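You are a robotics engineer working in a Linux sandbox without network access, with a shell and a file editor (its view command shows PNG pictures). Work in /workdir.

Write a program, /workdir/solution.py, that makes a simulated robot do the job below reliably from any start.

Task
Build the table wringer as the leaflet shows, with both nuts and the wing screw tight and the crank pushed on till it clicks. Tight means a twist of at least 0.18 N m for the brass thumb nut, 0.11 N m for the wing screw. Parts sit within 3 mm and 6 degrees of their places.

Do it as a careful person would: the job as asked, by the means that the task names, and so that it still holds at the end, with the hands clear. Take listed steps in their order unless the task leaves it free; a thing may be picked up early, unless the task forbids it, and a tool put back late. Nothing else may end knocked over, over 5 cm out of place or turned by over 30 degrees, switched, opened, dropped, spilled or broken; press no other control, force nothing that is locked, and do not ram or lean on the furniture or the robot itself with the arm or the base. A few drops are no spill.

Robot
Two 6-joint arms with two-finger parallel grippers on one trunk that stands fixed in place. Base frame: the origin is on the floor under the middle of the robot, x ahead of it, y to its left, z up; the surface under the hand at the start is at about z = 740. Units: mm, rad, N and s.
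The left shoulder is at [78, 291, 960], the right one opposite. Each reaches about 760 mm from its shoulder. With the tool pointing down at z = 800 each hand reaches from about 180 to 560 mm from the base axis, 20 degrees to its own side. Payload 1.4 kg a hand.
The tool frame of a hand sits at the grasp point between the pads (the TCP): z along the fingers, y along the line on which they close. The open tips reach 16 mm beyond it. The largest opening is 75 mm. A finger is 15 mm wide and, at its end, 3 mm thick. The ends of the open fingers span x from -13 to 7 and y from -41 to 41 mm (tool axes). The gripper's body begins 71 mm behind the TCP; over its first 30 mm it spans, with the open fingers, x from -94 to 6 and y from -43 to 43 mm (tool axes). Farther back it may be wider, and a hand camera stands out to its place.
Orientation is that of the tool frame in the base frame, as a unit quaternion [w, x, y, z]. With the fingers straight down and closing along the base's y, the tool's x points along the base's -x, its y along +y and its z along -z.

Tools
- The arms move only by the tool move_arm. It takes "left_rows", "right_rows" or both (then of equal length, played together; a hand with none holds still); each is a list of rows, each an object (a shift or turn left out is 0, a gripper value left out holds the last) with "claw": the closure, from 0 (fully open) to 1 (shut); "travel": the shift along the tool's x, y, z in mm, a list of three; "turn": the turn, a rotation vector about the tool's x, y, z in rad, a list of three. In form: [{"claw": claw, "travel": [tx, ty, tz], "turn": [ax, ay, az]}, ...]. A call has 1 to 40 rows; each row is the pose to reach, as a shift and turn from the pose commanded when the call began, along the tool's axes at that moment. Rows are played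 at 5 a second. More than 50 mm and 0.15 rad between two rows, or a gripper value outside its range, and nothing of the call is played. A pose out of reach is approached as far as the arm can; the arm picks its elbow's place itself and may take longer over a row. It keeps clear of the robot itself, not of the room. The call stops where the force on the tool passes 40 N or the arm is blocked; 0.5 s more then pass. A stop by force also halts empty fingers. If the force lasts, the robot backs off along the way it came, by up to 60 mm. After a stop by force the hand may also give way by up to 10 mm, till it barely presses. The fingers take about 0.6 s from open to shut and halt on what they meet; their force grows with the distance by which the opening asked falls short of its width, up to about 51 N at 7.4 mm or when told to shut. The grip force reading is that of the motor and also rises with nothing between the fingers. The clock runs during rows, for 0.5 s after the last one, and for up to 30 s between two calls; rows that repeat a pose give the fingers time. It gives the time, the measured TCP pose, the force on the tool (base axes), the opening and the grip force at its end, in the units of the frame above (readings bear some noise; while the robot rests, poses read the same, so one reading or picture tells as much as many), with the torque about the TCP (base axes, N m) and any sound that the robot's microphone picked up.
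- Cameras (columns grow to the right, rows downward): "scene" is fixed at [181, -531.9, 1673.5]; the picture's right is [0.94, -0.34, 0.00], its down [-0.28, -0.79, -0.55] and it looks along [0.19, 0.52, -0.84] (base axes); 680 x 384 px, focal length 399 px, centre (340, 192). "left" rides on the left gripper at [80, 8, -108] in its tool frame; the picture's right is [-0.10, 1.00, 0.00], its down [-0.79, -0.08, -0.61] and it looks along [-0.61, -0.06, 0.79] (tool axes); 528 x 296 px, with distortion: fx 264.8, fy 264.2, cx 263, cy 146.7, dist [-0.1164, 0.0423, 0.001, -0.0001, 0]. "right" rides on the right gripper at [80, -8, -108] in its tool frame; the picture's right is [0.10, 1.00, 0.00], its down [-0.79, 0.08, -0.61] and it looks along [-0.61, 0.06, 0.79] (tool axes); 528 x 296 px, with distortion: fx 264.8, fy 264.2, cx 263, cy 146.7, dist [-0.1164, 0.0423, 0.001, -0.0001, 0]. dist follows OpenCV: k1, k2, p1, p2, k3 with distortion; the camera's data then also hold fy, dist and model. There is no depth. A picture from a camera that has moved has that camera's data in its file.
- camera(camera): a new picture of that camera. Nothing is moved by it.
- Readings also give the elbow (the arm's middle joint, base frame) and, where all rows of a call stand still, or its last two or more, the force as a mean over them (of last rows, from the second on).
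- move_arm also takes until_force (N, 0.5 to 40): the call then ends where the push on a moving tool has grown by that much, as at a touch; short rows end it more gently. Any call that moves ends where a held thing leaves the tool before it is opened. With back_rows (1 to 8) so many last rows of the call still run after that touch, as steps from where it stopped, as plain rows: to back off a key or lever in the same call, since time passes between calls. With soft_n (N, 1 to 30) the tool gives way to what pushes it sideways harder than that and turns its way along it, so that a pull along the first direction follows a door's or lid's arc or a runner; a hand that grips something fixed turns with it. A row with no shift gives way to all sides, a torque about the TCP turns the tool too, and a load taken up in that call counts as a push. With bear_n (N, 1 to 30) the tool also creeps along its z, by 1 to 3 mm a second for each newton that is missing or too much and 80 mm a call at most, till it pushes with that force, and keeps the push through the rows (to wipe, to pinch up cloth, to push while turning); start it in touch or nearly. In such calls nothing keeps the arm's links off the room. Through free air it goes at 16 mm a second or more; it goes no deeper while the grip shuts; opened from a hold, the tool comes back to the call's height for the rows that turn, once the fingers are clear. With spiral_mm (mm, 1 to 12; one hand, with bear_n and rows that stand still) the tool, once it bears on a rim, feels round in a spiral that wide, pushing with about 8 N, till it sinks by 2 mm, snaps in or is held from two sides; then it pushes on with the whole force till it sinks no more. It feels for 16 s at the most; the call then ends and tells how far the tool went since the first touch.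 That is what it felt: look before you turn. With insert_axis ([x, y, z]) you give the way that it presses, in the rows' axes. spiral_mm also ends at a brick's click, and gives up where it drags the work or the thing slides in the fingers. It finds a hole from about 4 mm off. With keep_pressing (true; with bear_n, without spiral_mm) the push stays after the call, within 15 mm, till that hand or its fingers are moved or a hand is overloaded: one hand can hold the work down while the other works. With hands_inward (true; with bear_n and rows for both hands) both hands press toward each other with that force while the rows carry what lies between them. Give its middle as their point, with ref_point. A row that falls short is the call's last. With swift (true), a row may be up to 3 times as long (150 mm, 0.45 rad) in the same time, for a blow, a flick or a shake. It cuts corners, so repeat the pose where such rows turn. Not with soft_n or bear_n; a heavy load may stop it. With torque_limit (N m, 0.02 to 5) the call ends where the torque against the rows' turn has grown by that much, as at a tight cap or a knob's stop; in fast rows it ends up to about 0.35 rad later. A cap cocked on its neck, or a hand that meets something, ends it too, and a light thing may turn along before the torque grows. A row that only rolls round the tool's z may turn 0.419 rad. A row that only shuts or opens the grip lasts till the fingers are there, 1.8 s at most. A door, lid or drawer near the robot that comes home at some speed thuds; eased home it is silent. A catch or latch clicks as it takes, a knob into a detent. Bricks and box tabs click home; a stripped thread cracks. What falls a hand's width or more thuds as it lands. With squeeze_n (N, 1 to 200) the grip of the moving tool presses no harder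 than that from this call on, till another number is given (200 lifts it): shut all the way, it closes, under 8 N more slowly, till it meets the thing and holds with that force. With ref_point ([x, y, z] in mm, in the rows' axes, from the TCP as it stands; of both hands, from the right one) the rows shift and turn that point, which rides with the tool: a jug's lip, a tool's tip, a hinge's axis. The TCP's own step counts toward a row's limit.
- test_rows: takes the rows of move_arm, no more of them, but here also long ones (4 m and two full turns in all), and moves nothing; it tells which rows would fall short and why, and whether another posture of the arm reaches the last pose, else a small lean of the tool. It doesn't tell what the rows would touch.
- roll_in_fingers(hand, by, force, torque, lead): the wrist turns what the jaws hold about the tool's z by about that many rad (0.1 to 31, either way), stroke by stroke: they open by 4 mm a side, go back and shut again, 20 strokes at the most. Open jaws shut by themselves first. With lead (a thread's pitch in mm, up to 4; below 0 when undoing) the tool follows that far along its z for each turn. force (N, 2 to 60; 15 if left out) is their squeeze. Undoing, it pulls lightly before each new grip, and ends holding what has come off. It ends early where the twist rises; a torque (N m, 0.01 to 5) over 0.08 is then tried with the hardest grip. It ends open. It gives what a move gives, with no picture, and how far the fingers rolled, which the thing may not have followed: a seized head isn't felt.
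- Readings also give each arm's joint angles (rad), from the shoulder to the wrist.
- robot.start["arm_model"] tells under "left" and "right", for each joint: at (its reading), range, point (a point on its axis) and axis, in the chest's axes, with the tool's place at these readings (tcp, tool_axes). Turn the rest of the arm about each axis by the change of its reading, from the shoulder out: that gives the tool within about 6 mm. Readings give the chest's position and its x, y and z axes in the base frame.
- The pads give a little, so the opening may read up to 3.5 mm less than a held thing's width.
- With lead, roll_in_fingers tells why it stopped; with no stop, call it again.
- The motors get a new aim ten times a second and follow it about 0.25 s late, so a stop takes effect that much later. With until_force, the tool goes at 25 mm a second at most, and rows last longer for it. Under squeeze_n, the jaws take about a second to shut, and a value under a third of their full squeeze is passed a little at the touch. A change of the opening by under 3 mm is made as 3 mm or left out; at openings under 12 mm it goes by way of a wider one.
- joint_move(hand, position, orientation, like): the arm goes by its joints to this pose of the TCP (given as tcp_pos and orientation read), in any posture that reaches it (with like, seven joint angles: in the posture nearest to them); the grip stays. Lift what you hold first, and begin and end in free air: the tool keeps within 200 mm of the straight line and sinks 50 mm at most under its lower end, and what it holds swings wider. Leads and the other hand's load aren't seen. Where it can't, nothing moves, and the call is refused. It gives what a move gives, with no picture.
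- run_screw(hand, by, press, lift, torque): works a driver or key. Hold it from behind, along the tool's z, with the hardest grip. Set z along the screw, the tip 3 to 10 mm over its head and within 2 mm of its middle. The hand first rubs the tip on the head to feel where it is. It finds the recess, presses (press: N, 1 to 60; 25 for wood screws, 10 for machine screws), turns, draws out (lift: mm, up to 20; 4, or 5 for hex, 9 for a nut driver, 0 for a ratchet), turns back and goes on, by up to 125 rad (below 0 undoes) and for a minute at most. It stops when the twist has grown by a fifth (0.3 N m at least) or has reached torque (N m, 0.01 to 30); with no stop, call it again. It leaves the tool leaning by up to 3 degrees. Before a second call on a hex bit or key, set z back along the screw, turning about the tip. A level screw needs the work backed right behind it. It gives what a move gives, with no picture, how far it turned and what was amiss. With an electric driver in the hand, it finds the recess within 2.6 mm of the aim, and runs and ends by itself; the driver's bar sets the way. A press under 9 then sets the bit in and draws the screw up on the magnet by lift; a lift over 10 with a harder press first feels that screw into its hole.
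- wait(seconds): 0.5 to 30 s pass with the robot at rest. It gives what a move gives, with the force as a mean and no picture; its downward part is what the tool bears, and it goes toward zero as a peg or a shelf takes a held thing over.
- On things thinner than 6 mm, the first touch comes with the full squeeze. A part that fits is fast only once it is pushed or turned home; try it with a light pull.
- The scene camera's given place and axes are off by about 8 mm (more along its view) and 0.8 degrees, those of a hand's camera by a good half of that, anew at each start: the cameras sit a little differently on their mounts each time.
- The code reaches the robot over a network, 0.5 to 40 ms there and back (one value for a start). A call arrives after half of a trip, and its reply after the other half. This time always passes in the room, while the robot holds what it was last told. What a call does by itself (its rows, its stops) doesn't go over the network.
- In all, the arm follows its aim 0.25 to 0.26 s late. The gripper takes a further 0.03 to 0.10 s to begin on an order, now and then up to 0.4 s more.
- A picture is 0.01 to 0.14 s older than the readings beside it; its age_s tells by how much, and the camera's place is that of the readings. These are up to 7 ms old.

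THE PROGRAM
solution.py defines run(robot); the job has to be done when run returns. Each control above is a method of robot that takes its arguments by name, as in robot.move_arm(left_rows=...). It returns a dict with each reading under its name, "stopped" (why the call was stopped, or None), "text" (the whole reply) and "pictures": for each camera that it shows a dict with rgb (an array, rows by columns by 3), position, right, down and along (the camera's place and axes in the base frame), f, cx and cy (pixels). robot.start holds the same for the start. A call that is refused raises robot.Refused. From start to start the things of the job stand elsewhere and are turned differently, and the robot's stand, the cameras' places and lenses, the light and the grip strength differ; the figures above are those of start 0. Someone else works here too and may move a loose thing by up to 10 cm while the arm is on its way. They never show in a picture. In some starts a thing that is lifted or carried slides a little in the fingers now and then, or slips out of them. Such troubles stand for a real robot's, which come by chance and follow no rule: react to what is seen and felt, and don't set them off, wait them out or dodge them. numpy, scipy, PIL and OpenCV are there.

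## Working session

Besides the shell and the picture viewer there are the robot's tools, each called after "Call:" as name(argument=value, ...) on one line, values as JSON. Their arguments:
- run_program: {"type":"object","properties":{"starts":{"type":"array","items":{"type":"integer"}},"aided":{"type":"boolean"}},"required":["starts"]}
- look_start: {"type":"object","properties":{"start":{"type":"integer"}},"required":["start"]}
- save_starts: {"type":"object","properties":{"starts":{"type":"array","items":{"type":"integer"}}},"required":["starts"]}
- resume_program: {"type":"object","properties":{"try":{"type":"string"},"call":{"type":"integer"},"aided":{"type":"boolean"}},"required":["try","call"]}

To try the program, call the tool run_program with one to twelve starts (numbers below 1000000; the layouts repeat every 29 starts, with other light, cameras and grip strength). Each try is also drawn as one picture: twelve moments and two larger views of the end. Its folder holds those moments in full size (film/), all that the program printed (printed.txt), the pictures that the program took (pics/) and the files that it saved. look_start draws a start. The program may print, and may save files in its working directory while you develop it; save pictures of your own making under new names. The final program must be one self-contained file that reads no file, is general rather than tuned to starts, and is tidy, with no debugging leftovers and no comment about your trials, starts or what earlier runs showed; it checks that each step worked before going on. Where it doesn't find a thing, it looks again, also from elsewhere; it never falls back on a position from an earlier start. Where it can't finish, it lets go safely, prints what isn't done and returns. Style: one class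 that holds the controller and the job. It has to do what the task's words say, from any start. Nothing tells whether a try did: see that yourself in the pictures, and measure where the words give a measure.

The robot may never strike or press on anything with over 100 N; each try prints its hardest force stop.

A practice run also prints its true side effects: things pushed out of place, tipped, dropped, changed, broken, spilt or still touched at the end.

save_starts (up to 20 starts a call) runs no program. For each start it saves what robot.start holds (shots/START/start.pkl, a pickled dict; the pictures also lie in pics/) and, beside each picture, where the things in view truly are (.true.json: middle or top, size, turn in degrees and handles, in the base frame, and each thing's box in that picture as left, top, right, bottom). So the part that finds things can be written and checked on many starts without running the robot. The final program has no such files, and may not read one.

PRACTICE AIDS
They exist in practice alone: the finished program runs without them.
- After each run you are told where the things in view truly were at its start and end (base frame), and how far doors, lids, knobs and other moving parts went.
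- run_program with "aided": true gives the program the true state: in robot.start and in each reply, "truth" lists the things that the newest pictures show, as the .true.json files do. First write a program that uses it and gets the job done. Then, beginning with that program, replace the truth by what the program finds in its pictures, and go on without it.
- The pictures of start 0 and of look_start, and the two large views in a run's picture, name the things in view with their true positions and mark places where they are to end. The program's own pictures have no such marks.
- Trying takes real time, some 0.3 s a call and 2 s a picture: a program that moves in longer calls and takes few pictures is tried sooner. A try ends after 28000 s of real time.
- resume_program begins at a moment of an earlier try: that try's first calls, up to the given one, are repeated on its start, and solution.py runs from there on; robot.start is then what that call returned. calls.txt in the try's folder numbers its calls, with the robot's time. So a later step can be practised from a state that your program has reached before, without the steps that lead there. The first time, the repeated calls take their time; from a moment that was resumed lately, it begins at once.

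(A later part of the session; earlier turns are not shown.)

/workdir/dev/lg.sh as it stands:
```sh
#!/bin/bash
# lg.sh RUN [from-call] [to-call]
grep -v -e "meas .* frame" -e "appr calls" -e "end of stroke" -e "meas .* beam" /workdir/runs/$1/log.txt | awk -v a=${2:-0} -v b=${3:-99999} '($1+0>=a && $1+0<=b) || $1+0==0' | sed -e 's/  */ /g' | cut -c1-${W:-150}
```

Call:
run_program(starts=[144,149,155,156,157,158,159,160,161])

```text
start 144: the program ran to its end; ended at 459 s after 250 calls; force stops 0; side effects: none; picture: runs/041_start144/film.png
truly, at the start (base frame, mm): wringer frame middle [532.0, 84.0, 849.0], turned -95.0 degrees; drip pan middle [394.0, 501.0, 750.0], turned 87.0 degrees; bronze bearing middle [459.0, 268.0, 751.0], turned 62.0 degrees; pressure block middle [319.0, -136.0, 753.0], turned -83.0 degrees; bronze bearing middle [699.0, 76.0, 751.0], turned -44.0 degrees; pressure block middle [793.0, -259.0, 753.0], turned 73.0 degrees; wooden roller middle [535.0, 385.0, 770.0], turned -7.0 degrees; top roller middle [618.0, 385.0, 770.0], turned 173.0 degrees; leaf spring middle [382.0, 78.0, 750.0], turned 72.0 degrees; top beam middle [298.0, 79.0, 750.0], turned 89.0 degrees; steel collar middle [373.0, -72.0, 746.0], turned -146.0 degrees; feed board middle [390.0, -202.0, 746.0], turned 91.0 degrees; cloth guide middle [465.0, -493.0, 751.0], turned -36.0 degrees; steel collar middle [327.0, -200.0, 746.0], turned 118.0 degrees; feed board middle [569.0, -150.0, 746.0], turned -124.0 degrees; cloth guide middle [490.0, -449.0, 751.0], turned -142.0 degrees
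truly, at the end (base frame, mm): wringer frame middle [414.0, 114.0, 849.0], turned -141.0 degrees; drip pan middle [410.0, 112.0, 764.0], turned 39.0 degrees; bronze bearing middle [332.0, 48.0, 809.0], turned 36.0 degrees; pressure block middle [319.0, -136.0, 753.0], turned -83.0 degrees; bronze bearing middle [700.0, 71.0, 751.0], turned -46.0 degrees; pressure block middle [793.0, -259.0, 753.0], turned 73.0 degrees; wooden roller middle [535.0, 385.0, 770.0], turned -7.0 degrees; top roller middle [618.0, 385.0, 770.0], turned 173.0 degrees; leaf spring middle [308.0, 510.0, 750.0], turned 90.0 degrees; top beam middle [582.0, -451.0, 750.0], turned -60.0 degrees; steel collar middle [373.0, -72.0, 746.0], turned -146.0 degrees; feed board middle [390.0, -202.0, 746.0], turned 91.0 degrees; cloth guide middle [465.0, -493.0, 751.0], turned -36.0 degrees; steel collar middle [327.0, -200.0, 746.0], turned 118.0 degrees; feed board middle [569.0, -150.0, 746.0], turned -124.0 degrees; cloth guide middle [490.0, -449.0, 751.0], turned -142.0 degrees
Setback: the left hand does not get to where it was sent.
Setback: there is no room to move the bearing.
Setback: there is no room to move the bearing.
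Setback: there is no room to move the bearing.
Setback: there is no room to move the bearing.
Setback: there is no room to move the bearing.
Setback: there is no room to move the bearing.
CRASH <run_path>.Setback: there is no room to move the bearing

start 149: the program ran to its end; ended at 1314 s after 791 calls; force stops 0; side effects: none; picture: runs/041_start149/film.png
truly, at the start (base frame, mm): wringer frame middle [571.0, 16.0, 849.0], turned -105.0 degrees; drip pan middle [383.0, 407.0, 750.0], turned -25.0 degrees; bronze bearing middle [353.0, 157.0, 751.0], turned 6.0 degrees; pressure block middle [551.0, -412.0, 753.0], turned 122.0 degrees; bronze bearing middle [736.0, 242.0, 751.0], turned 37.0 degrees; pressure block middle [296.0, -408.0, 753.0], turned -96.0 degrees; wooden roller middle [532.0, 307.0, 770.0], turned 1.0 degrees; top roller middle [614.0, 318.0, 770.0], turned -179.0 degrees; leaf spring middle [404.0, -37.0, 750.0], turned 92.0 degrees; top beam middle [313.0, -51.0, 750.0], turned -93.0 degrees; steel collar middle [371.0, -417.0, 746.0], turned 154.0 degrees; feed board middle [492.0, -252.0, 746.0], turned -84.0 degrees; cloth guide middle [414.0, -256.0, 751.0], turned 61.0 degrees; steel collar middle [558.0, -308.0, 746.0], turned -22.0 degrees; feed board middle [697.0, -497.0, 746.0], turned -167.0 degrees; cloth guide middle [403.0, -186.0, 751.0], turned 80.0 degrees
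truly, at the end (base frame, mm): wringer frame middle [401.0, 27.0, 849.0], turned -142.0 degrees; drip pan middle [398.0, 26.0, 764.0], turned 38.0 degrees; pressure block middle [319.0, -38.0, 876.0], turned -142.0 degrees; wooden roller middle [390.0, 17.0, 820.0], turned 128.0 degrees; top roller middle [396.0, 24.0, 864.0], turned -52.0 degrees; top beam middle [398.0, 24.0, 926.0], turned 38.0 degrees; steel collar middle [308.0, -26.0, 938.0], turned -172.0 degrees; feed board middle [492.0, -252.0, 746.0], turned -84.0 degrees; cloth guide middle [414.0, -256.0, 751.0], turned 61.0 degrees; steel collar middle [487.0, 73.0, 938.0], turned -174.0 degrees; feed board middle [697.0, -501.0, 746.0], turned -170.0 degrees; cloth guide middle [403.0, -186.0, 751.0], turned 80.0 degrees; brass thumb nut middle [308.0, -25.0, 952.0], turned -56.0 degrees; brass thumb nut middle [792.0, -457.0, 753.0], turned -123.0 degrees; wing screw middle [614.0, -235.0, 748.0], turned -122.0 degrees; crank middle [380.0, -400.0, 752.0], turned 5.0 degrees
Setback: the bearing is not where it was.
Setback: the bearing is not where it was.
Setback: the bearing is not where it was.
Setback: the bearing is not where it was.
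Setback: the nut is out of reach.
Setback: the nut is out of reach.
Setback: the nut is out of reach.
Setback: the nut is out of reach.
Setback: the nut is out of reach.
Setback: the nut is out of reach.
Setback: the nut is out of reach.
CRASH <run_path>.Setback: the nut is out of reach

start 155: the program ran to its end; ended at 2271 s after 1387 calls; force stops 0; side effects: none; picture: runs/041_start155/film.png
truly, at the start (base frame, mm): wringer frame middle [435.0, 138.0, 849.0], turned -89.0 degrees; drip pan middle [260.0, 482.0, 750.0], turned -70.0 degrees; bronze bearing middle [630.0, 473.0, 751.0], turned 144.0 degrees; pressure block middle [277.0, 14.0, 753.0], turned 36.0 degrees; bronze bearing middle [402.0, 307.0, 751.0], turned -4.0 degrees; pressure block middle [413.0, -329.0, 753.0], turned -54.0 degrees; wooden roller middle [412.0, 487.0, 770.0], turned -6.0 degrees; top roller middle [495.0, 489.0, 770.0], turned 174.0 degrees; leaf spring middle [331.0, 48.0, 750.0], turned -90.0 degrees; top beam middle [221.0, 203.0, 750.0], turned 83.0 degrees; steel collar middle [238.0, -47.0, 746.0], turned 111.0 degrees; feed board middle [561.0, 121.0, 746.0], turned -94.0 degrees; cloth guide middle [362.0, -151.0, 751.0], turned -53.0 degrees; steel collar middle [416.0, -235.0, 746.0], turned -180.0 degrees; feed board middle [474.0, -116.0, 746.0], turned -110.0 degrees; cloth guide middle [553.0, -302.0, 751.0], turned 59.0 degrees
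truly, at the end (base frame, mm): wringer frame middle [336.0, 168.0, 849.0], turned -126.0 degrees; drip pan middle [334.0, 164.0, 764.0], turned 53.0 degrees; pressure block middle [392.0, 246.0, 876.0], turned 55.0 degrees; wooden roller middle [329.0, 157.0, 820.0], turned 144.0 degrees; top roller middle [335.0, 166.0, 864.0], turned -35.0 degrees; top beam middle [334.0, 165.0, 926.0], turned 55.0 degrees; steel collar middle [262.0, 93.0, 938.0], turned -90.0 degrees; feed board middle [286.0, 198.0, 834.0], turned -126.0 degrees; steel collar middle [406.0, 235.0, 938.0], turned 55.0 degrees; cloth guide middle [321.0, 248.0, 851.0], turned -154.0 degrees; brass thumb nut middle [262.0, 93.0, 952.0], turned -110.0 degrees; brass thumb nut middle [405.0, 236.0, 952.0], turned -123.0 degrees; crank middle [243.0, 41.0, 790.0], turned 144.0 degrees; roller rest middle [455.0, 492.0, 747.0], turned -96.0 degrees
Setback: the bearing is not where it was.
Setback: the block does not sit in its place.
Setback: the block does not sit in its place.
Setback: the block does not sit in its place.
BUILT

start 156: the program ran to its end; ended at 2733 s after 1513 calls; force stops 0; side effects: mg stand was pushed out of place; picture: runs/041_start156/film.png
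truly, at the start (base frame, mm): wringer frame middle [574.0, 25.0, 849.0], turned 84.0 degrees; drip pan middle [376.0, 358.0, 750.0], turned -86.0 degrees; bronze bearing middle [457.0, 90.0, 751.0], turned -34.0 degrees; pressure block middle [455.0, -94.0, 753.0], turned -88.0 degrees; bronze bearing middle [349.0, 209.0, 751.0], turned 53.0 degrees; pressure block middle [347.0, -486.0, 753.0], turned 83.0 degrees; wooden roller middle [526.0, 330.0, 770.0], turned 27.0 degrees; top roller middle [594.0, 376.0, 770.0], turned -153.0 degrees; leaf spring middle [370.0, 16.0, 750.0], turned -89.0 degrees; top beam middle [294.0, -62.0, 750.0], turned -95.0 degrees; steel collar middle [248.0, -226.0, 746.0], turned -166.0 degrees; feed board middle [470.0, -265.0, 746.0], turned -88.0 degrees; cloth guide middle [369.0, -156.0, 751.0], turned -173.0 degrees; steel collar middle [424.0, -147.0, 746.0], turned -66.0 degrees; feed board middle [718.0, -423.0, 746.0], turned -83.0 degrees; cloth guide middle [631.0, -159.0, 751.0], turned 38.0 degrees
truly, at the end (base frame, mm): wringer frame middle [378.0, 47.0, 849.0], turned 46.0 degrees; drip pan middle [381.0, 51.0, 764.0], turned -134.0 degrees; bronze bearing middle [452.0, 122.0, 809.0], turned 46.0 degrees; pressure block middle [452.0, 122.0, 876.0], turned 46.0 degrees; wooden roller middle [388.0, 58.0, 820.0], turned -44.0 degrees; top roller middle [382.0, 49.0, 864.0], turned 136.0 degrees; leaf spring middle [384.0, 51.0, 895.0], turned -134.0 degrees; top beam middle [382.0, 50.0, 926.0], turned -134.0 degrees; steel collar middle [300.0, -10.0, 938.0], turned -58.0 degrees; feed board middle [341.0, 91.0, 834.0], turned -134.0 degrees; cloth guide middle [369.0, -156.0, 751.0], turned -173.0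 degrees; steel collar middle [463.0, 111.0, 938.0], turned -124.0 degrees; feed board middle [736.0, -424.0, 746.0], turned -80.0 degrees; cloth guide middle [631.0, -159.0, 751.0], turned 38.0 degrees; brass thumb nut middle [301.0, -10.0, 952.0], turned -101.0 degrees; brass thumb nut middle [463.0, 111.0, 952.0], turned 130.0 degrees
Setback: the spring slipped from the fingers.
Setback: the board does not get nearer to its place.
Setback: the board does not get nearer to its place.
Setback: the board does not get nearer to its place.
Setback: the board does not get nearer to its place.
Setback: the board does not get nearer to its place.
Setback: the board does not get nearer to its place.
Setback: the board does not get nearer to its place.
CRASH <run_path>.Setback: the board does not get nearer to its place

start 157: the program ran to its end; ended at 1434 s after 840 calls; force stops 3, the hardest at 46 N; side effects: mg stand was pushed out of place; picture: runs/041_start157/film.png
truly, at the start (base frame, mm): wringer frame middle [573.0, -86.0, 849.0], turned -97.0 degrees; drip pan middle [402.0, 400.0, 750.0], turned 106.0 degrees; bronze bearing middle [436.0, 250.0, 751.0], turned 74.0 degrees; pressure block middle [384.0, -258.0, 753.0], turned 84.0 degrees; bronze bearing middle [369.0, 243.0, 751.0], turned -60.0 degrees; pressure block middle [406.0, -175.0, 753.0], turned -41.0 degrees; wooden roller middle [561.0, 220.0, 770.0], turned -18.0 degrees; top roller middle [642.0, 204.0, 770.0], turned 162.0 degrees; leaf spring middle [464.0, -76.0, 750.0], turned -88.0 degrees; top beam middle [391.0, -14.0, 750.0], turned -89.0 degrees; steel collar middle [450.0, 87.0, 746.0], turned 13.0 degrees; feed board middle [570.0, -315.0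, 746.0], turned -88.0 degrees; cloth guide middle [677.0, -257.0, 751.0], turned -67.0 degrees; steel collar middle [715.0, -137.0, 746.0], turned -166.0 degrees; feed board middle [713.0, -418.0, 746.0], turned 25.0 degrees; cloth guide middle [632.0, -585.0, 751.0], turned 154.0 degrees
truly, at the end (base frame, mm): wringer frame middle [434.0, -164.0, 849.0], turned -134.0 degrees; drip pan middle [433.0, -166.0, 764.0], turned -134.0 degrees; bronze bearing middle [361.0, -240.0, 809.0], turned -133.0 degrees; pressure block middle [361.0, -240.0, 876.0], turned -133.0 degrees; wooden roller middle [423.0, -175.0, 820.0], turned -44.0 degrees; top roller middle [431.0, -166.0, 864.0], turned -44.0 degrees; leaf spring middle [430.0, -169.0, 895.0], turned 46.0 degrees; top beam middle [432.0, -167.0, 926.0], turned -134.0 degrees; steel collar middle [349.0, -228.0, 938.0], turned -18.0 degrees; feed board middle [428.0, -596.0, 746.0], turned 31.0 degrees; cloth guide middle [677.0, -257.0, 751.0], turned -67.0 degrees; steel collar middle [732.0, -132.0, 746.0], turned -144.0 degrees; feed board middle [713.0, -418.0, 746.0], turned 25.0 degrees; cloth guide middle [632.0, -585.0, 751.0], turned 154.0 degrees; brass thumb nut middle [457.0, -359.0, 748.0], turned -11.0 degrees; brass thumb nut middle [514.0, -358.0, 748.0], turned -162.0 degrees
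Setback: the left hand was stopped: stopped in row 18 (left hand): the force on the tool passed its limit at 43 N (the readings are from after the stop); the commanded pose is now the measured one.
Setback: the block is not where it was.
Setback: the beam is not where it was.
Setback: the collar is out of reach.
Setback: the collar is out of reach.
Setback: the collar is out of reach.
Setback: the collar is out of reach.
Setback: the collar is out of reach.
Setback: the collar is out of reach.
Setback: the collar is out of reach.
CRASH <run_path>.Setback: the collar is out of reach

start 158: the program ran to its end; ended at 2010 s after 1235 calls; force stops 0; side effects: none; picture: runs/041_start158/film.png
truly, at the start (base frame, mm): wringer frame middle [617.0, 158.0, 849.0], turned 76.0 degrees; drip pan middle [403.0, 494.0, 750.0], turned -88.0 degrees; bronze bearing middle [453.0, 338.0, 751.0], turned -101.0 degrees; pressure block middle [456.0, 189.0, 753.0], turned -55.0 degrees; bronze bearing middle [300.0, 413.0, 751.0], turned 57.0 degrees; pressure block middle [292.0, -58.0, 753.0], turned -121.0 degrees; wooden roller middle [535.0, 457.0, 770.0], turned -5.0 degrees; top roller middle [618.0, 460.0, 770.0], turned 175.0 degrees; leaf spring middle [381.0, 97.0, 750.0], turned -91.0 degrees; top beam middle [316.0, 146.0, 750.0], turned -86.0 degrees; steel collar middle [299.0, -141.0, 746.0], turned -134.0 degrees; feed board middle [394.0, -348.0, 746.0], turned -178.0 degrees; cloth guide middle [465.0, -52.0, 751.0], turned -2.0 degrees; feed board middle [612.0, -147.0, 746.0], turned -99.0 degrees; cloth guide middle [435.0, 95.0, 751.0], turned -16.0 degrees; brass thumb nut middle [465.0, 43.0, 748.0], turned -73.0 degrees
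truly, at the end (base frame, mm): wringer frame middle [427.0, 163.0, 849.0], turned 30.0 degrees; drip pan middle [431.0, 166.0, 764.0], turned -150.0 degrees; pressure block middle [518.0, 215.0, 876.0], turned -150.0 degrees; bronze bearing middle [518.0, 215.0, 809.0], turned 30.0 degrees; wooden roller middle [439.0, 169.0, 820.0], turned -60.0 degrees; top roller middle [430.0, 165.0, 864.0], turned 120.0 degrees; leaf spring middle [430.0, 164.0, 895.0], turned -150.0 degrees; feed board middle [403.0, 215.0, 834.0], turned -150.0 degrees; feed board middle [460.0, 115.0, 834.0], turned 30.0 degrees; crank middle [564.0, 242.0, 790.0], turned 122.0 degrees
BUILT

start 159: the program ran to its end; ended at 1928 s after 1179 calls; force stops 2, the hardest at 45 N; side effects: none; picture: runs/041_start159/film.png
truly, at the start (base frame, mm): wringer frame middle [464.0, 67.0, 849.0], turned -90.0 degrees; drip pan middle [371.0, 363.0, 750.0], turned -88.0 degrees; bronze bearing middle [600.0, 62.0, 751.0], turned -122.0 degrees; pressure block middle [650.0, -177.0, 753.0], turned 168.0 degrees; bronze bearing middle [592.0, 236.0, 751.0], turned 112.0 degrees; pressure block middle [500.0, -322.0, 753.0], turned 167.0 degrees; wooden roller middle [475.0, 389.0, 770.0], turned 3.0 degrees; top roller middle [557.0, 402.0, 770.0], turned -177.0 degrees; leaf spring middle [343.0, -48.0, 750.0], turned 93.0 degrees; top beam middle [285.0, 124.0, 750.0], turned 90.0 degrees; steel collar middle [306.0, -222.0, 746.0], turned -74.0 degrees; feed board middle [466.0, -170.0, 746.0], turned -96.0 degrees; cloth guide middle [709.0, -266.0, 751.0], turned 124.0 degrees; steel collar middle [367.0, -385.0, 746.0], turned -67.0 degrees; feed board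 middle [548.0, -201.0, 746.0], turned -92.0 degrees; cloth guide middle [603.0, -362.0, 751.0], turned 6.0 degrees
truly, at the end (base frame, mm): wringer frame middle [356.0, 69.0, 849.0], turned -137.0 degrees; drip pan middle [352.0, 67.0, 764.0], turned -137.0 degrees; pressure block middle [280.0, -2.0, 876.0], turned -137.0 degrees; wooden roller middle [345.0, 61.0, 820.0], turned -47.0 degrees; top roller middle [353.0, 68.0, 864.0], turned -47.0 degrees; leaf spring middle [354.0, 67.0, 895.0], turned 43.0 degrees; top beam middle [353.0, 66.0, 926.0], turned 43.0 degrees; steel collar middle [269.0, 9.0, 938.0], turned -13.0 degrees; feed board middle [392.0, 23.0, 834.0], turned -137.0 degrees; cloth guide middle [356.0, 149.0, 851.0], turned -129.0 degrees; steel collar middle [437.0, 123.0, 938.0], turned -24.0 degrees; feed board middle [312.0, 107.0, 834.0], turned 43.0 degrees; brass thumb nut middle [268.0, 9.0, 952.0], turned -3.0 degrees; brass thumb nut middle [436.0, 123.0, 952.0], turned -124.0 degrees; wing screw middle [353.0, 66.0, 937.0], turned 73.0 degrees; screw stand middle [411.0, -325.0, 759.0], turned -91.0 degrees
Setback: the grip on the screw missed.
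BUILT

start 160: the program ran to its end; ended at 703 s after 376 calls; force stops 9, the hardest at 55 N; side effects: none; picture: runs/041_start160/film.png
truly, at the start (base frame, mm): wringer frame middle [516.0, 183.0, 849.0], turned -22.0 degrees; drip pan middle [352.0, 534.0, 750.0], turned 91.0 degrees; bronze bearing middle [250.0, 474.0, 751.0], turned 149.0 degrees; pressure block middle [576.0, -267.0, 753.0], turned 112.0 degrees; bronze bearing middle [361.0, 350.0, 751.0], turned -103.0 degrees; pressure block middle [514.0, -8.0, 753.0], turned 10.0 degrees; wooden roller middle [535.0, 462.0, 770.0], turned 23.0 degrees; top roller middle [606.0, 503.0, 770.0], turned -157.0 degrees; leaf spring middle [354.0, 174.0, 750.0], turned -90.0 degrees; top beam middle [261.0, 270.0, 750.0], turned 106.0 degrees; steel collar middle [575.0, -210.0, 746.0], turned 132.0 degrees; feed board middle [486.0, -149.0, 746.0], turned -89.0 degrees; cloth guide middle [296.0, -313.0, 751.0], turned 43.0 degrees; steel collar middle [302.0, -34.0, 746.0], turned -95.0 degrees; feed board middle [675.0, -119.0, 746.0], turned 151.0 degrees; cloth guide middle [432.0, -328.0, 751.0], turned -42.0 degrees
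truly, at the end (base frame, mm): wringer frame middle [464.0, 189.0, 849.0], turned 17.0 degrees; drip pan middle [469.0, 193.0, 764.0], turned 17.0 degrees; bronze bearing middle [356.0, 56.0, 751.0], turned 44.0 degrees; pressure block middle [576.0, -267.0, 753.0], turned 112.0 degrees; bronze bearing middle [564.0, 220.0, 809.0], turned -163.0 degrees; pressure block middle [514.0, -8.0, 753.0], turned 10.0 degrees; wooden roller middle [535.0, 462.0, 770.0], turned 23.0 degrees; top roller middle [606.0, 503.0, 770.0], turned -157.0 degrees; leaf spring middle [375.0, -394.0, 750.0], turned 180.0 degrees; top beam middle [588.0, -369.0, 750.0], turned -30.0 degrees; steel collar middle [575.0, -210.0, 746.0], turned 132.0 degrees; feed board middle [486.0, -149.0, 746.0], turned -89.0 degrees; cloth guide middle [296.0, -313.0, 751.0], turned 43.0 degrees; steel collar middle [302.0, -34.0, 746.0], turned -95.0 degrees; feed board middle [675.0, -119.0, 746.0], turned 151.0 degrees; cloth guide middle [432.0, -328.0, 751.0], turned -42.0 degrees
Setback: the bearing slipped from the fingers.
Setback: the bearing is not where it was.
Setback: the bearing does not go in.
Setback: the left hand was stopped: stopped in row 12 (left hand): the force on the tool passed its limit at 41 N (the readings are from after the stop); the commanded pose is now the measured one.
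Setback: the left hand was stopped: stopped in row 10 (left hand): the force on the tool passed its limit at 55 N (the readings are from after the stop); the commanded pose is now the measured one.
Setback: the frame is not where it should be.
Setback: the bearing does not sit in its place.
Setback: the place of the bearing is out of reach.
CRASH <run_path>.Setback: the place of the bearing is out of reach

start 161: the program ran to its end; ended at 2058 s after 1256 calls; force stops 0; side effects: none; picture: runs/041_start161/film.png
truly, at the start (base frame, mm): wringer frame middle [538.0, 175.0, 849.0], turned 103.0 degrees; drip pan middle [366.0, 527.0, 750.0], turned -84.0 degrees; bronze bearing middle [390.0, 387.0, 751.0], turned 16.0 degrees; pressure block middle [257.0, -52.0, 753.0], turned 118.0 degrees; pressure block middle [502.0, -337.0, 753.0], turned 172.0 degrees; wooden roller middle [503.0, 469.0, 770.0], turned 3.0 degrees; top roller middle [584.0, 482.0, 770.0], turned -177.0 degrees; leaf spring middle [374.0, 178.0, 750.0], turned -90.0 degrees; top beam middle [269.0, 130.0, 750.0], turned -88.0 degrees; steel collar middle [321.0, -38.0, 746.0], turned 132.0 degrees; feed board middle [409.0, -65.0, 746.0], turned -89.0 degrees; cloth guide middle [562.0, -257.0, 751.0], turned -152.0 degrees; steel collar middle [567.0, -168.0, 746.0], turned 167.0 degrees; feed board middle [495.0, -125.0, 746.0], turned 78.0 degrees; cloth guide middle [613.0, -303.0, 751.0], turned -146.0 degrees; brass thumb nut middle [292.0, -330.0, 748.0], turned 148.0 degrees
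truly, at the end (base frame, mm): wringer frame middle [373.0, 170.0, 849.0], turned 44.0 degrees; drip pan middle [376.0, 172.0, 764.0], turned -136.0 degrees; bronze bearing middle [448.0, 243.0, 809.0], turned -136.0 degrees; pressure block middle [447.0, 243.0, 877.0], turned -135.0 degrees; wooden roller middle [382.0, 179.0, 820.0], turned 135.0 degrees; top roller middle [374.0, 172.0, 864.0], turned 135.0 degrees; leaf spring middle [376.0, 172.0, 895.0], turned 44.0 degrees; top beam middle [377.0, 173.0, 926.0], turned -136.0 degrees; feed board middle [336.0, 215.0, 834.0], turned -135.0 degrees; cloth guide middle [459.0, 174.0, 851.0], turned -19.0 degrees; feed board middle [417.0, 131.0, 834.0], turned 44.0 degrees; cloth guide middle [373.0, 90.0, 851.0], turned 34.0 degrees; brass thumb nut middle [459.0, 231.0, 952.0], turned -68.0 degrees; brass thumb nut middle [293.0, 115.0, 952.0], turned -126.0 degrees; wing screw middle [377.0, 173.0, 937.0], turned 16.0 degrees; crank middle [486.0, 279.0, 790.0], turned -46.0 degrees
Setback: the bearing is not where it was.
Setback: the collar can't be made out in the fingers.
BUILT
```

```bash
cd /workdir && cat dev/far.py; ls shots | head -40 | tr '\n' ' '; W=170 dev/lg.sh 041_start156 | grep -n -E "TUG|tugged|SETBACK|INSTALL|ARRIVAL" | tail -60 | cut -c1-150 | head -40
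```

```text
from off import *
for n in range(58,70):
    s=loadck(f'023_start{n}/ck'); o=[]
    for t in s.things:
        if t.kind not in GRIPS: continue
        m=apply(t.pose,t.model.middle); d=[norm(m[:2]-shoulder(h)[:2]) for h in HANDS]; h=HANDS[np.argmin(d)]
        c=s.rate(t,s.resting(t,t.pose)).rated.min()
        if c>3:
            rel=wrap(yaw_of(t.pose)-np.arctan2(*(m-shoulder(h))[1::-1]),np.pi)/DEG
            o.append(f"{t.kind}({m[0]:.0f},{m[1]:.0f}) d{min(d):.0f} rel{rel:.0f} c{c:.0f}/{s.rate(t,s.resting(t,t.pose),False).rated.min():.0f}")
    print(n,*o,sep='; ')
for s in range(29):
    T=[]
    for f in glob.glob(f'/workdir/shots/{s}/pics/*.true.json'):
        for t in json.load(open(f))['things']:
            if t['centre'] not in [u['centre'] for u in T]: T.append(t)
    print(s,len(T),*[f"{t['name'].split()[-1]}{min(norm(np.array(t['centre'][:2])-shoulder(h)[:2]) for h in HANDS):.0f}" for t in T if 'frame' not in t['name'] and min(norm(np.array(t['centre'][:2])-shoulder(h)[:2]) for h in HANDS)>560],end=' | ')
0 1 10 11 12 13 14 15 16 17 18 19 2 20 21 22 23 24 25 26 27 28 3 4 5 6 7 8 9 424:1281 2284s tugged to [ 731.2 -428.4 740. ]
425:1281 2284s TUG board right [ 731.2 -428.4 740. ] z [ 70. -28. -66.] y [37. 93. 0.] reach 0.163
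428:1290 2302s tugged to [ 732.5 -428.6 740. ]
429:1290 2302s TUG board right [ 732.5 -428.6 740. ] z [ 75. -9. -66.] y [12. 99. 0.] reach 0.172
432:1299 2319s tugged to [ 730.2 -427.9 740. ]
433:1299 2319s SETBACK the board does not get nearer to its place
434:1299 2319s INSTALL board [ 0. -57.6 88. ]
435:1299 2319s TUG board right [ 730.2 -427.9 740. ] z [ 71. -27. -66.] y [36. 93. 0.] reach 0.174
438:1309 2337s tugged to [ 731.6 -429. 740. ]
439:1309 2337s TUG board right [ 731.6 -429. 740. ] z [ 70. -28. -66.] y [37. 93. 0.] reach 0.161
442:1318 2354s tugged to [ 732.5 -428.9 740. ]
443:1318 2354s TUG board right [ 732.5 -428.9 740. ] z [ 75. -9. -66.] y [12. 99. 0.] reach 0.172
446:1327 2371s tugged to [ 730.3 -427. 740. ]
447:1327 2371s TUG board right [ 730.3 -427. 740. ] z [ 71. -27. -66.] y [36. 93. 0.] reach 0.175
450:1336 2389s tugged to [ 732.4 -428.2 740. ]
451:1336 2389s TUG board right [ 732.4 -428.2 740. ] z [ 75. -9. -66.] y [12. 99. 0.] reach 0.175
454:1345 2406s tugged to [ 730.8 -427.5 740. ]
455:1345 2406s TUG board right [ 730.8 -427.5 740. ] z [ 70. -27. -66.] y [36. 93. 0.] reach 0.172
458:1354 2423s tugged to [ 731.6 -427.4 740. ]
459:1354 2423s TUG board right [ 731.6 -427.4 740. ] z [ 70. -28. -66.] y [37. 93. 0.] reach 0.164
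462:1363 2440s tugged to [ 732.6 -428.7 740. ]
463:1363 2440s TUG board right [ 732.6 -428.7 740. ] z [ 75. -9. -66.] y [12. 99. 0.] reach 0.173
466:1372 2458s tugged to [ 730.4 -426.9 740. ]
467:1372 2458s SETBACK the board does not get nearer to its place
468:1372 2458s INSTALL board [ 0. -57.6 88. ]
469:1372 2458s TUG board right [ 730.4 -426.9 740. ] z [ 71. -27. -66.] y [36. 93. 0.] reach 0.176
472:1381 2475s tugged to [ 731.7 -429.8 740. ]
473:1381 2475s TUG board right [ 731.7 -429.8 740. ] z [ 70. -28. -66.] y [37. 93. 0.] reach 0.162
476:1390 2492s tugged to [ 733.2 -427.4 740. ]
477:1390 2492s TUG board right [ 733.2 -427.4 740. ] z [ 75. -9. -66.] y [12. 99. 0.] reach 0.171
480:1398 2509s tugged to [ 732.4 -426.6 740. ]
481:1398 2509s TUG board right [ 732.4 -426.6 740. ] z [ 71. -26. -66.] y [35. 94. 0.] reach 0.164
484:1407 2526s tugged to [ 732.9 -427.4 740. ]
485:1407 2526s TUG board right [ 732.9 -427.4 740. ] z [ 75. -9. -66.] y [11. 99. 0.] reach 0.174
488:1416 2544s tugged to [ 732.2 -426.6 740. ]
489:1416 2544s TUG board right [ 732.2 -426.6 740. ] z [ 71. -27. -66.] y [35. 94. 0.] reach 0.166
492:1425 2561s tugged to [ 733.2 -427.3 740. ]
493:1425 2561s TUG board right [ 733.2 -427.3 740. ] z [ 75. -9. -66.] y [12. 99. 0.] reach 0.173
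496:1434 2579s tugged to [ 732.3 -426.8 740. ]
497:1434 2579s TUG board right [ 732.3 -426.8 740. ] z [ 71. -26. -66.] y [35. 94. 0.] reach 0.166
```

```bash
cd /workdir && for r in runs/041_*; do echo $r; grep -E "TUG|tugged" $r/log.txt | sed -e 's/  */ /g' | cut -c1-130 | head -14; done; grep -h ARRIVAL runs/041*/log.txt | wc -l;  grep -h ARRIVAL runs/041*/log.txt | head -20
```

```text
runs/041_start144
241 438s TUG bearing left [700.4 75.6 740. ] z [ 79. 4. -62.] y [ -5. 100. 0.] reach 0.093
250 459s TUG bearing left [701.2 75.2 740. ] z [ 79. 1. -62.] y [ -2. 100. 0.] reach 0.097
250 459s TUG bearing left [701.2 75.2 740. ] z [ 79. 1. -62.] y [ -2. 100. 0.] reach 0.097
250 459s TUG bearing left [701.2 75.2 740. ] z [ 79. 1. -62.] y [ -2. 100. 0.] reach 0.097
250 459s TUG bearing left [701.2 75.2 740. ] z [ 79. 1. -62.] y [ -2. 100. 0.] reach 0.097
250 459s TUG bearing left [701.2 75.2 740. ] z [ 79. 1. -62.] y [ -2. 100. 0.] reach 0.097
250 459s TUG bearing left [701.2 75.2 740. ] z [ 79. 1. -62.] y [ -2. 100. 0.] reach 0.097
 h,T=s.rough_hold(th); p=th.pose[:3,3].copy(); s.log('TUG',th.kind,h,p,'z',(100*T[:3,2]).round(),'y',(100*T[:3,1]).round(),'reach'
runs/041_start149
219 383s TUG bearing left [744.7 233.1 740. ] z [ 77. 14. -62.] y [-37. 89. -26.] reach 0.116
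231 407s tugged to [739.2 260.5 740. ]
231 407s TUG bearing left [739.2 260.5 740. ] z [ 73. 29. -62.] y [-37. 93. 0.] reach 0.052
237 416s TUG bearing left [737.9 258.2 740. ] z [ 73. 30. -62.] y [-38. 93. 0.] reach 0.041
244 428s TUG bearing left [737.6 261.7 740. ] z [ 73. 29. -62.] y [-37. 93. 0.] reach 0.065
249 438s TUG bearing left [737.1 260.8 740. ] z [ 73. 29. -62.] y [-37. 93. 0.] reach 0.065
255 451s TUG bearing left [739.1 256.7 740. ] z [ 73. 29. -62.] y [-37. 93. 0.] reach 0.034
267 476s tugged to [682.7 165.4 740. ]
267 476s TUG bearing left [682.7 165.4 740. ] z [ 68. 19. -71.] y [-26. 96. 0.] reach 0.131
277 493s tugged to [662.7 143.3 740. ]
277 493s TUG bearing left [662.7 143.3 740. ] z [ 64. -2. -77.] y [ 4. 100. 0.] reach 0.191
288 514s tugged to [431.5 209. 740. ]
756 1234s TUG nut right [ 765.7 -349.9 740. ] z [ 79. 0. -62.] y [ -0. 100. 0.] reach 0.022
767 1258s tugged to [ 811.4 -472.7 740. ]
runs/041_start155
59 110s TUG beam left [224.1 204.3 740. ] z [ 0. 0. -100.] y [99. 15. 0.] reach 0.287
69 133s tugged to [294. 197. 740.]
120 224s TUG bearing left [404.6 309.7 740. ] z [ 0. 0. -100.] y [-66. 75. 0.] reach 0.902
132 263s tugged to [348.8 320.7 740. ]
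1001 1597s TUG screw right [ 279.4 -180.8 747.8] z [ 0. -0. -100.] y [-99. 12. 0.] reach 0.575
1012 1622s tugged to [ 330.3 -110.1 747.8]
runs/041_start156
1018 1766s TUG board right [ 709.2 -425.7 740. ] z [ 70. -9. -71.] y [13. 99. 0.] reach 0.216
1027 1787s tugged to [ 715.4 -428.1 740. ]
1027 1787s TUG board right [ 715.4 -428.1 740. ] z [ 70. -11. -71.] y [15. 99. 0.] reach 0.174
1035 1804s tugged to [ 716.6 -427.3 740. ]
1035 1804s TUG board right [ 716.6 -427.3 740. ] z [ 70. -10. -71.] y [14. 99. 0.] reach 0.168
1043 1820s tugged to [ 717. -426.2 740. ]
1043 1820s TUG board right [ 717. -426.2 740. ] z [ 70. -10. -71.] y [14. 99. 0.] reach 0.168
1052 1837s tugged to [ 717.2 -428.6 740. ]
1052 1837s TUG board right [ 717.2 -428.6 740. ] z [ 70. -10. -71.] y [14. 99. 0.] reach 0.165
1061 1855s tugged to [ 719.8 -426.7 740. ]
1061 1855s TUG board right [ 719.8 -426.7 740. ] z [ 70. -9. -71.] y [13. 99. 0.] reach 0.149
1070 1872s tugged to [ 721.6 -427.9 740. ]
1070 1872s TUG board right [ 721.6 -427.9 740. ] z [ 70. -9. -71.] y [13. 99. 0.] reach 0.137
1079 1890s tugged to [ 723.3 -428.7 740. ]
runs/041_start157
92 206s TUG board right [ 575.5 -316.3 740. ] z [ 0. 0. -100.] y [-96. -30. 0.] reach 0.223
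104 234s tugged to [ 583.6 -369.6 740. ]
104 234s TUG board right [ 583.6 -369.6 740. ] z [ 26. 1. -97.] y [ -4. 100. 0.] reach 0.203
113 249s tugged to [ 581.8 -382.6 740. ]
812 1370s TUG collar right [ 717. -139.3 740. ] z [ 73. 20. -66.] y [-26. 97. 0.] reach 0.05
823 1387s tugged to [ 730. -134.6 740. ]
runs/041_start158
runs/041_start159
374 559s TUG block right [ 659.3 -168.4 740. ] z [ 63. -11. -77.] y [18. 98. 0.] reach 0.24
386 584s tugged to [ 489.5 -342.7 740. ]
runs/041_start160
362 671s TUG bearing left [367.2 67.8 740. ] z [ 0. 0. -100.] y [ 84. -54. 0.] reach 0.668
376 703s tugged to [342.7 58.7 740. ]
runs/041_start161
45
76 152s   ARRIVAL right [-5.2  7.1 -5.1]
325 580s   ARRIVAL left [-4.5  5.8 -3.1]
543 888s   ARRIVAL right [-3.1 -7.9 -2. ]
82 166s   ARRIVAL right [-9.2 -3.3 -7.2]
322 555s   ARRIVAL right [-8.  -1.4  2.6]
682 1030s   ARRIVAL right [  3.3  -2.5 -10.5]
1156 1919s   ARRIVAL left [-18.3  -7.5   0.6]
1201 1994s   ARRIVAL left [-1.2 13.   0.4]
1243 2073s   ARRIVAL left [-7.3 -2.7 -8.6]
268 493s   ARRIVAL left [-7.4 -1.3 -0.1]
310 557s   ARRIVAL left [-11.2   6.2  -8.1]
364 623s   ARRIVAL left [-3.2  7.4 -9.2]
736 1237s   ARRIVAL left [-9.4 -2.3 -0.6]
854 1463s   ARRIVAL right [6.5 5.7 2. ]
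974 1706s   ARRIVAL left [-10.7  -5.5  -0.9]
124 270s   ARRIVAL right [-9.2  2.8 -6.7]
391 710s   ARRIVAL left [7.2 2.  0.5]
487 866s   ARRIVAL right [-7.   0.2 -3.3]
493 886s   ARRIVAL left [-12.7  -4.1   0.5]
500 897s   ARRIVAL left [ -7.3   6.6 -11.5]
```

```bash
cd /workdir && W=200 dev/lg.sh 041_start149 756 775; echo; W=200 dev/lg.sh 041_start157 812 826; echo; W=200 dev/lg.sh 041_start156 1018 1036; echo; W=200 dev/lg.sh 041_start144 241 251 | head -20; cat dev/mix.py; ls runs/041_start149/film runs/041_start149 | head -40; sed -n 755,770p runs/041_start149/calls.txt | cut -c1-250
```

```text
756 1234s CK nut cpu 148 rss 396
756 1234s INSTALL nut [-100. 16.5 204. ]
756 1234s TUG nut right [ 765.7 -349.9 740. ] z [ 79. 0. -62.] y [ -0. 100. 0.] reach 0.022
759 1242s meas 759 nut share 0.93 n 78 sur 1 [-0.1 2. -1.2] [0. 0.1 0. ]
763 1246s shut 25.8 [0.7, 0.3, 0.9]
764 1255s > move_arm | stopped in row 38 (right hand): the held thing left the tool; the commanded pose is now the measured one
767 1258s meas 767 nut share 0.66 n 30 sur 0 BAD [-0.7 0.4 -0. ] [ 0. 0. -0.]
767 1258s tugged to [ 811.4 -472.7 740. ]
767 1258s SETBACK the nut is out of reach
767 1258s RECOVER
769 1264s meas 769 nut share 0.49 n 53 sur 0 BAD [0.1 0. 0.3] [-0. -0. -0.]
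769 1264s INSTALL nut [-100. 16.5 204. ]
769 1264s SETBACK the nut is out of reach
769 1264s RECOVER
771 1268s meas 771 nut share 0.58 n 41 sur 0 BAD [-1.4 -0.1 -0.3] [ 0. 0. -0.]
771 1268s INSTALL nut [-100. 16.5 204. ]
771 1268s SETBACK the nut is out of reach
771 1268s RECOVER
773 1273s meas 773 nut share 0.67 n 48 sur 0 BAD [ 0.3 -0.2 0. ] [-0. -0. -0.]
773 1273s INSTALL nut [-100. 16.5 204. ]
773 1273s SETBACK the nut is out of reach
773 1273s RECOVER
Traceback (most recent call last):
 File "solution.py", line 2944, in run
 try: script(s)
 ~~~~~~^^^
 File "solution.py", line 2948, in script
 def script(s): s.job()
 ~~~~~^^
 File "solution.py", line 2931, in job
 for sp in L[n-getattr(s,'redo',0):upto]: s.persist(s.install,sp)
 ~~~~~~~~~^^^^^^^^^^^^^^
 File "solution.py", line 2776, in persist
 return action(*arguments)
 File "solution.py", line 2924, in install
 try: super().install(sp)
 ~~~~~~~~~~~~~~~^^^^
 File "solution.py", line 2731, in install
 leg, self.clicked = self.bring(thing, self.seating(spot, wary=True)), False
 ~~~~~~~~~~^^^^^^^^^^^^^^^^^^^^^^^^^^^^^^^^^^^^^^
 File "solution.py", line 2427, in bring
 raise Setback(f"the {thing.kind} is out of reach")
<run_path>.Setback: the nut is out of reach


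812 1370s GAUGE 812 collar [ 0.9 0.8 -3.7] True 0.97/35 0.78/58 0.68/59 0.60/72 [ 0.4 -2.2 30. ]
812 1370s CK collar cpu 212 rss 548
812 1370s INSTALL collar [-100. 16.5 192. ]
812 1370s TUG collar right [ 717. -139.3 740. ] z [ 73. 20. -66.] y [-26. 97. 0.] reach 0.05
816 1379s meas 816 collar share 0.88 n 61 sur 2 [1.9 2.3 0.6] [ 0. -0.1 -0.2]
820 1384s shut 0.0 [-6.5, -1.7, 3.1]
823 1387s meas 823 collar share 0.76 n 48 sur 0 [ 0.8 0.3 -0.4] [-0. 0. 0.]
823 1387s tugged to [ 730. -134.6 740. ]
823 1387s SETBACK the collar is out of reach
823 1387s RECOVER
825 1393s meas 825 collar share 0.95 n 48 sur 0 [ 0.1 0. -0.2] [-0. 0. -0.]
825 1393s INSTALL collar [-100. 16.5 192. ]
825 1393s SETBACK the collar is out of reach
825 1393s RECOVER
Traceback (most recent call last):
 File "solution.py", line 2944, in run
 try: script(s)
 ~~~~~~^^^
 File "solution.py", line 2948, in script
 def script(s): s.job()
 ~~~~~^^
 File "solution.py", line 2931, in job
 for sp in L[n-getattr(s,'redo',0):upto]: s.persist(s.install,sp)
 ~~~~~~~~~^^^^^^^^^^^^^^
 File "solution.py", line 2776, in persist
 return action(*arguments)
 File "solution.py", line 2924, in install
 try: super().install(sp)
 ~~~~~~~~~~~~~~~^^^^
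 File "solution.py", line 2731, in install
 leg, self.clicked = self.bring(thing, self.seating(spot, wary=True)), False
 ~~~~~~~~~~^^^^^^^^^^^^^^^^^^^^^^^^^^^^^^^^^^^^^^
 File "solution.py", line 2427, in bring
 raise Setback(f"the {thing.kind} is out of reach")
<run_path>.Setback: the collar is out of reach


1018 1766s GAUGE 1018 board [ 0.5 1.8 -0.4] True 0.89/206 [-0.4 -0.1 0.1]
1018 1766s CK board cpu 157 rss 533
1018 1766s INSTALL board [ 0. -57.6 88. ]
1018 1766s TUG board right [ 709.2 -425.7 740. ] z [ 70. -9. -71.] y [13. 99. 0.] reach 0.216
1021 1774s meas 1021 board share 0.95 n 242 sur 3 [ 2.7 -0.8 -1.6] [ 0.1 -0.1 0.1]
1027 1787s meas 1027 board share 0.92 n 145 sur 0 [ 1.8 3.6 -0.4] [0. 0. 0.1]
1027 1787s tugged to [ 715.4 -428.1 740. ]
1027 1787s TUG board right [ 715.4 -428.1 740. ] z [ 70. -11. -71.] y [15. 99. 0.] reach 0.174
1029 1791s meas 1029 board share 0.96 n 244 sur 4 [ 4.3 4.4 -0.9] [ 0.1 -0. 1.1]
1035 1804s meas 1035 board share 0.95 n 143 sur 0 [ 1.4 2.6 -0.4] [0. 0. 0.1]
1035 1804s tugged to [ 716.6 -427.3 740. ]
1035 1804s TUG board right [ 716.6 -427.3 740. ] z [ 70. -10. -71.] y [14. 99. 0.] reach 0.168
Traceback (most recent call last):
 File "solution.py", line 2944, in run
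 try: script(s)
 ~~~~~~^^^
 File "solution.py", line 2948, in script
 def script(s): s.job()
 ~~~~~^^
 File "solution.py", line 2931, in job
 for sp in L[n-getattr(s,'redo',0):upto]: s.persist(s.install,sp)
 ~~~~~~~~~^^^^^^^^^^^^^^
 File "solution.py", line 2776, in persist
 return action(*arguments)
 File "solution.py", line 2924, in install
 try: super().install(sp)
 ~~~~~~~~~~~~~~~^^^^
 File "solution.py", line 2731, in install
 leg, self.clicked = self.bring(thing, self.seating(spot, wary=True)), False
 ~~~~~~~~~~^^^^^^^^^^^^^^^^^^^^^^^^^^^^^^^^^^^^^^
 File "solution.py", line 2436, in bring
 raise Setback(f"the {thing.kind} does not get nearer to its place")
<run_path>.Setback: the board does not get nearer to its place


241 438s GAUGE 241 bearing [-0.7 0.2 -0.8] True 0.96/47 [ 0.1 0.8 -2. ]
241 438s CK bearing cpu 118 rss 347
241 438s INSTALL bearing [-100. 0. 58.]
241 438s TUG bearing left [700.4 75.6 740. ] z [ 79. 4. -62.] y [ -5. 100. 0.] reach 0.093
245 453s meas 245 bearing share 0.83 n 190 sur 1 [-0.8 -0.2 -0.9] [ 0. -0.1 -1.6]
250 459s SETBACK the left hand does not get to where it was sent
250 459s INSTALL bearing [-100. 0. 58.]
250 459s TUG bearing left [701.2 75.2 740. ] z [ 79. 1. -62.] y [ -2. 100. 0.] reach 0.097
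250 459s SETBACK there is no room to move the bearing
250 459s INSTALL bearing [-100. 0. 58.]
250 459s TUG bearing left [701.2 75.2 740. ] z [ 79. 1. -62.] y [ -2. 100. 0.] reach 0.097
250 459s SETBACK there is no room to move the bearing
250 459s INSTALL bearing [-100. 0. 58.]
250 459s TUG bearing left [701.2 75.2 740. ] z [ 79. 1. -62.] y [ -2. 100. 0.] reach 0.097
250 459s SETBACK there is no room to move the bearing
250 459s INSTALL bearing [-100. 0. 58.]
250 459s TUG bearing left [701.2 75.2 740. ] z [ 79. 1. -62.] y [ -2. 100. 0.] reach 0.097
250 459s SETBACK there is no room to move the bearing
250 459s INSTALL bearing [-100. 0. 58.]
250 459s TUG bearing left [701.2 75.2 740. ] z [ 79. 1. -62.] y [ -2. 100. 0.] reach 0.097
import sys,cv2,numpy as np,glob
# mix.py run item,item  (item: call number, or fNN for a film picture) -> tmp/a.png
ims=[]; a=sys.argv[1:]
for run,ns in zip(a[::2],a[1::2]):
    for n in ns.split(','):
        ims.append(cv2.imread(glob.glob(f'/workdir/runs/{run}/film/{n[1:]}_*')[0] if n[0]=='f' else f'/workdir/runs/{run}/ov/{int(n):04d}.jpg'))
k=len(ims); c=1 if k==1 else 2 if k<=4 else 3; w=min(1056,1500//c); h=w*592//1056
def fit(i):
    s=min(w/i.shape[1],h/i.shape[0]); j=cv2.resize(i,None,fx=s,fy=s,interpolation=cv2.INTER_AREA)[:h,:w]; o=np.zeros((h,w,3),'u1'); o[:j.shape[0],:j.shape[1]]=j; return o
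ims=[fit(i) for i in ims]
while len(ims)%c: ims.append(0*ims[0])
cv2.imwrite('/workdir/tmp/a.png',np.vstack([np.hstack(ims[i:i+c]) for i in range(0,len(ims),c)]))
runs/041_start149:
calls.txt
ck0044_survey.pkl
ck0092_swing.pkl
ck0109_swing.pkl
ck0125_placed.pkl
ck0125_swing.pkl
ck0173_pan.pkl
ck0219_bearing.pkl
ck0315_bearing.pkl
ck0367_woodenroller.pkl
ck0410_toproller.pkl
ck0444_block.pkl
ck0491_block.pkl
ck0522_spring.pkl
ck0569_beam.pkl
ck0596_collar.pkl
ck0643_collar.pkl
ck0756_nut.pkl
ck0791_crash.pkl
film
film.png
log.txt
ov
pics
printed.txt
solution.py

runs/041_start149/film:
00_0s.png
01_37s.png
02_96s.png
03_144s.png
04_227s.png
05_327s.png
06_414s.png
07_586s.png
08_804s.png
09_1051s.png
10_1168s.png
755 1232.5 s move_arm
756 1234.4 s move_arm
757 1239.8 s move_arm
758 1241.5 s move_arm
759 1241.6 s camera
760 1242.7 s move_arm
761 1244.3 s move_arm
762 1245.2 s move_arm
763 1246.3 s move_arm
764 1254.8 s move_arm
765 1255.9 s move_arm
766 1258.2 s move_arm
767 1258.3 s camera
768 1263.5 s move_arm
769 1263.5 s camera
770 1267.5 s move_arm
```

```bash
cd /workdir && python3 dev/mix.py 041_start149 759,767 041_start157 816,823 041_start156 1021,1027 041_start144 245 041_start149 222,231
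```

```text
[ WARN:0@0.029] global loadsave.cpp:275 findDecoder imread_('/workdir/runs/041_start149/ov/0222.jpg'): can't open/read file: check file path/integrity
Traceback (most recent call last):
  File "/workdir/dev/mix.py", line 10, in <module>
    ims=[fit(i) for i in ims]
         ~~~^^^
  File "/workdir/dev/mix.py", line 9, in fit
    s=min(w/i.shape[1],h/i.shape[0]); j=cv2.resize(i,None,fx=s,fy=s,interpolation=cv2.INTER_AREA)[:h,:w]; o=np.zeros((h,w,3),'u1'); o[:j.shape[0],:j.shape[1]]=j; return o
            ^^^^^^^
AttributeError: 'NoneType' object has no attribute 'shape'
```

View /workdir/tmp/a.png

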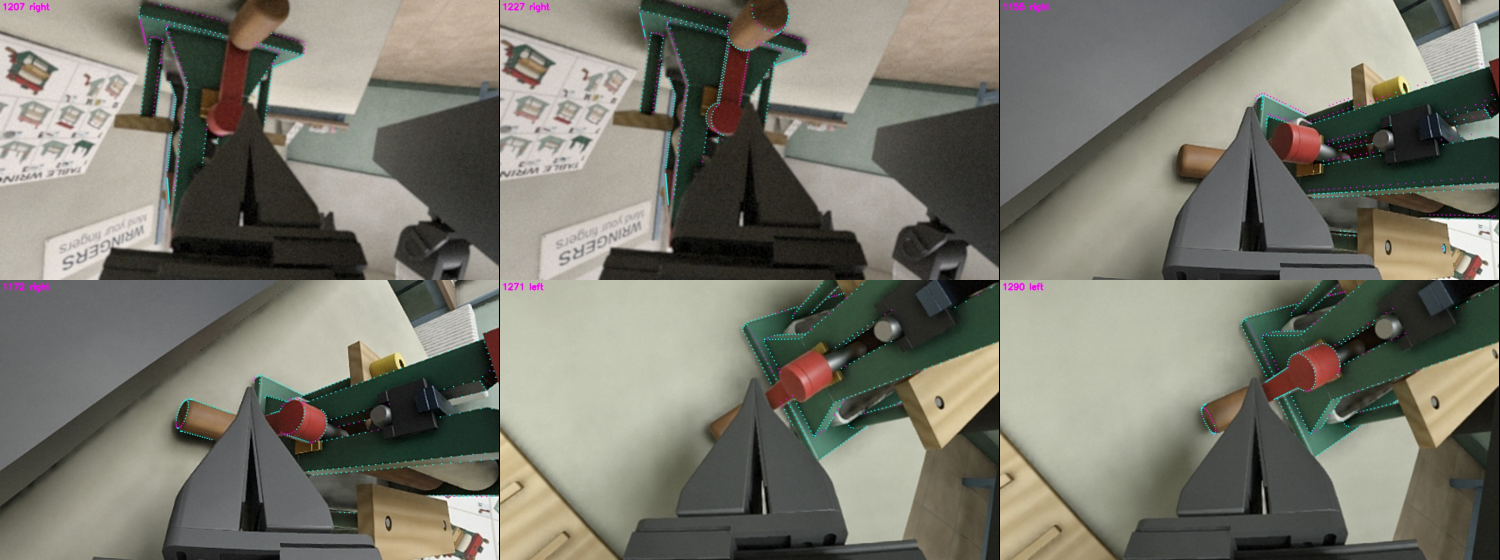

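```bash
cd /workdir && ls runs/041_start149/ov | sed -n 1,400p | grep jpg | awk -F. '$1>=219 && $1<=290' | tr '\n' ' '; python3 dev/mix.py 041_start149 759,767 041_start157 816,823 041_start156 1021,1027 041_start144 245 041_start149 231,267
```

```text
0219.jpg 0223.jpg 0231.jpg 0233.jpg 0235.jpg 0237.jpg 0240.jpg 0242.jpg 0244.jpg 0247.jpg 0249.jpg 0252.jpg 0255.jpg 0259.jpg 0267.jpg 0269.jpg 0277.jpg 0280.jpg 0288.jpg 0290.jpg 
```

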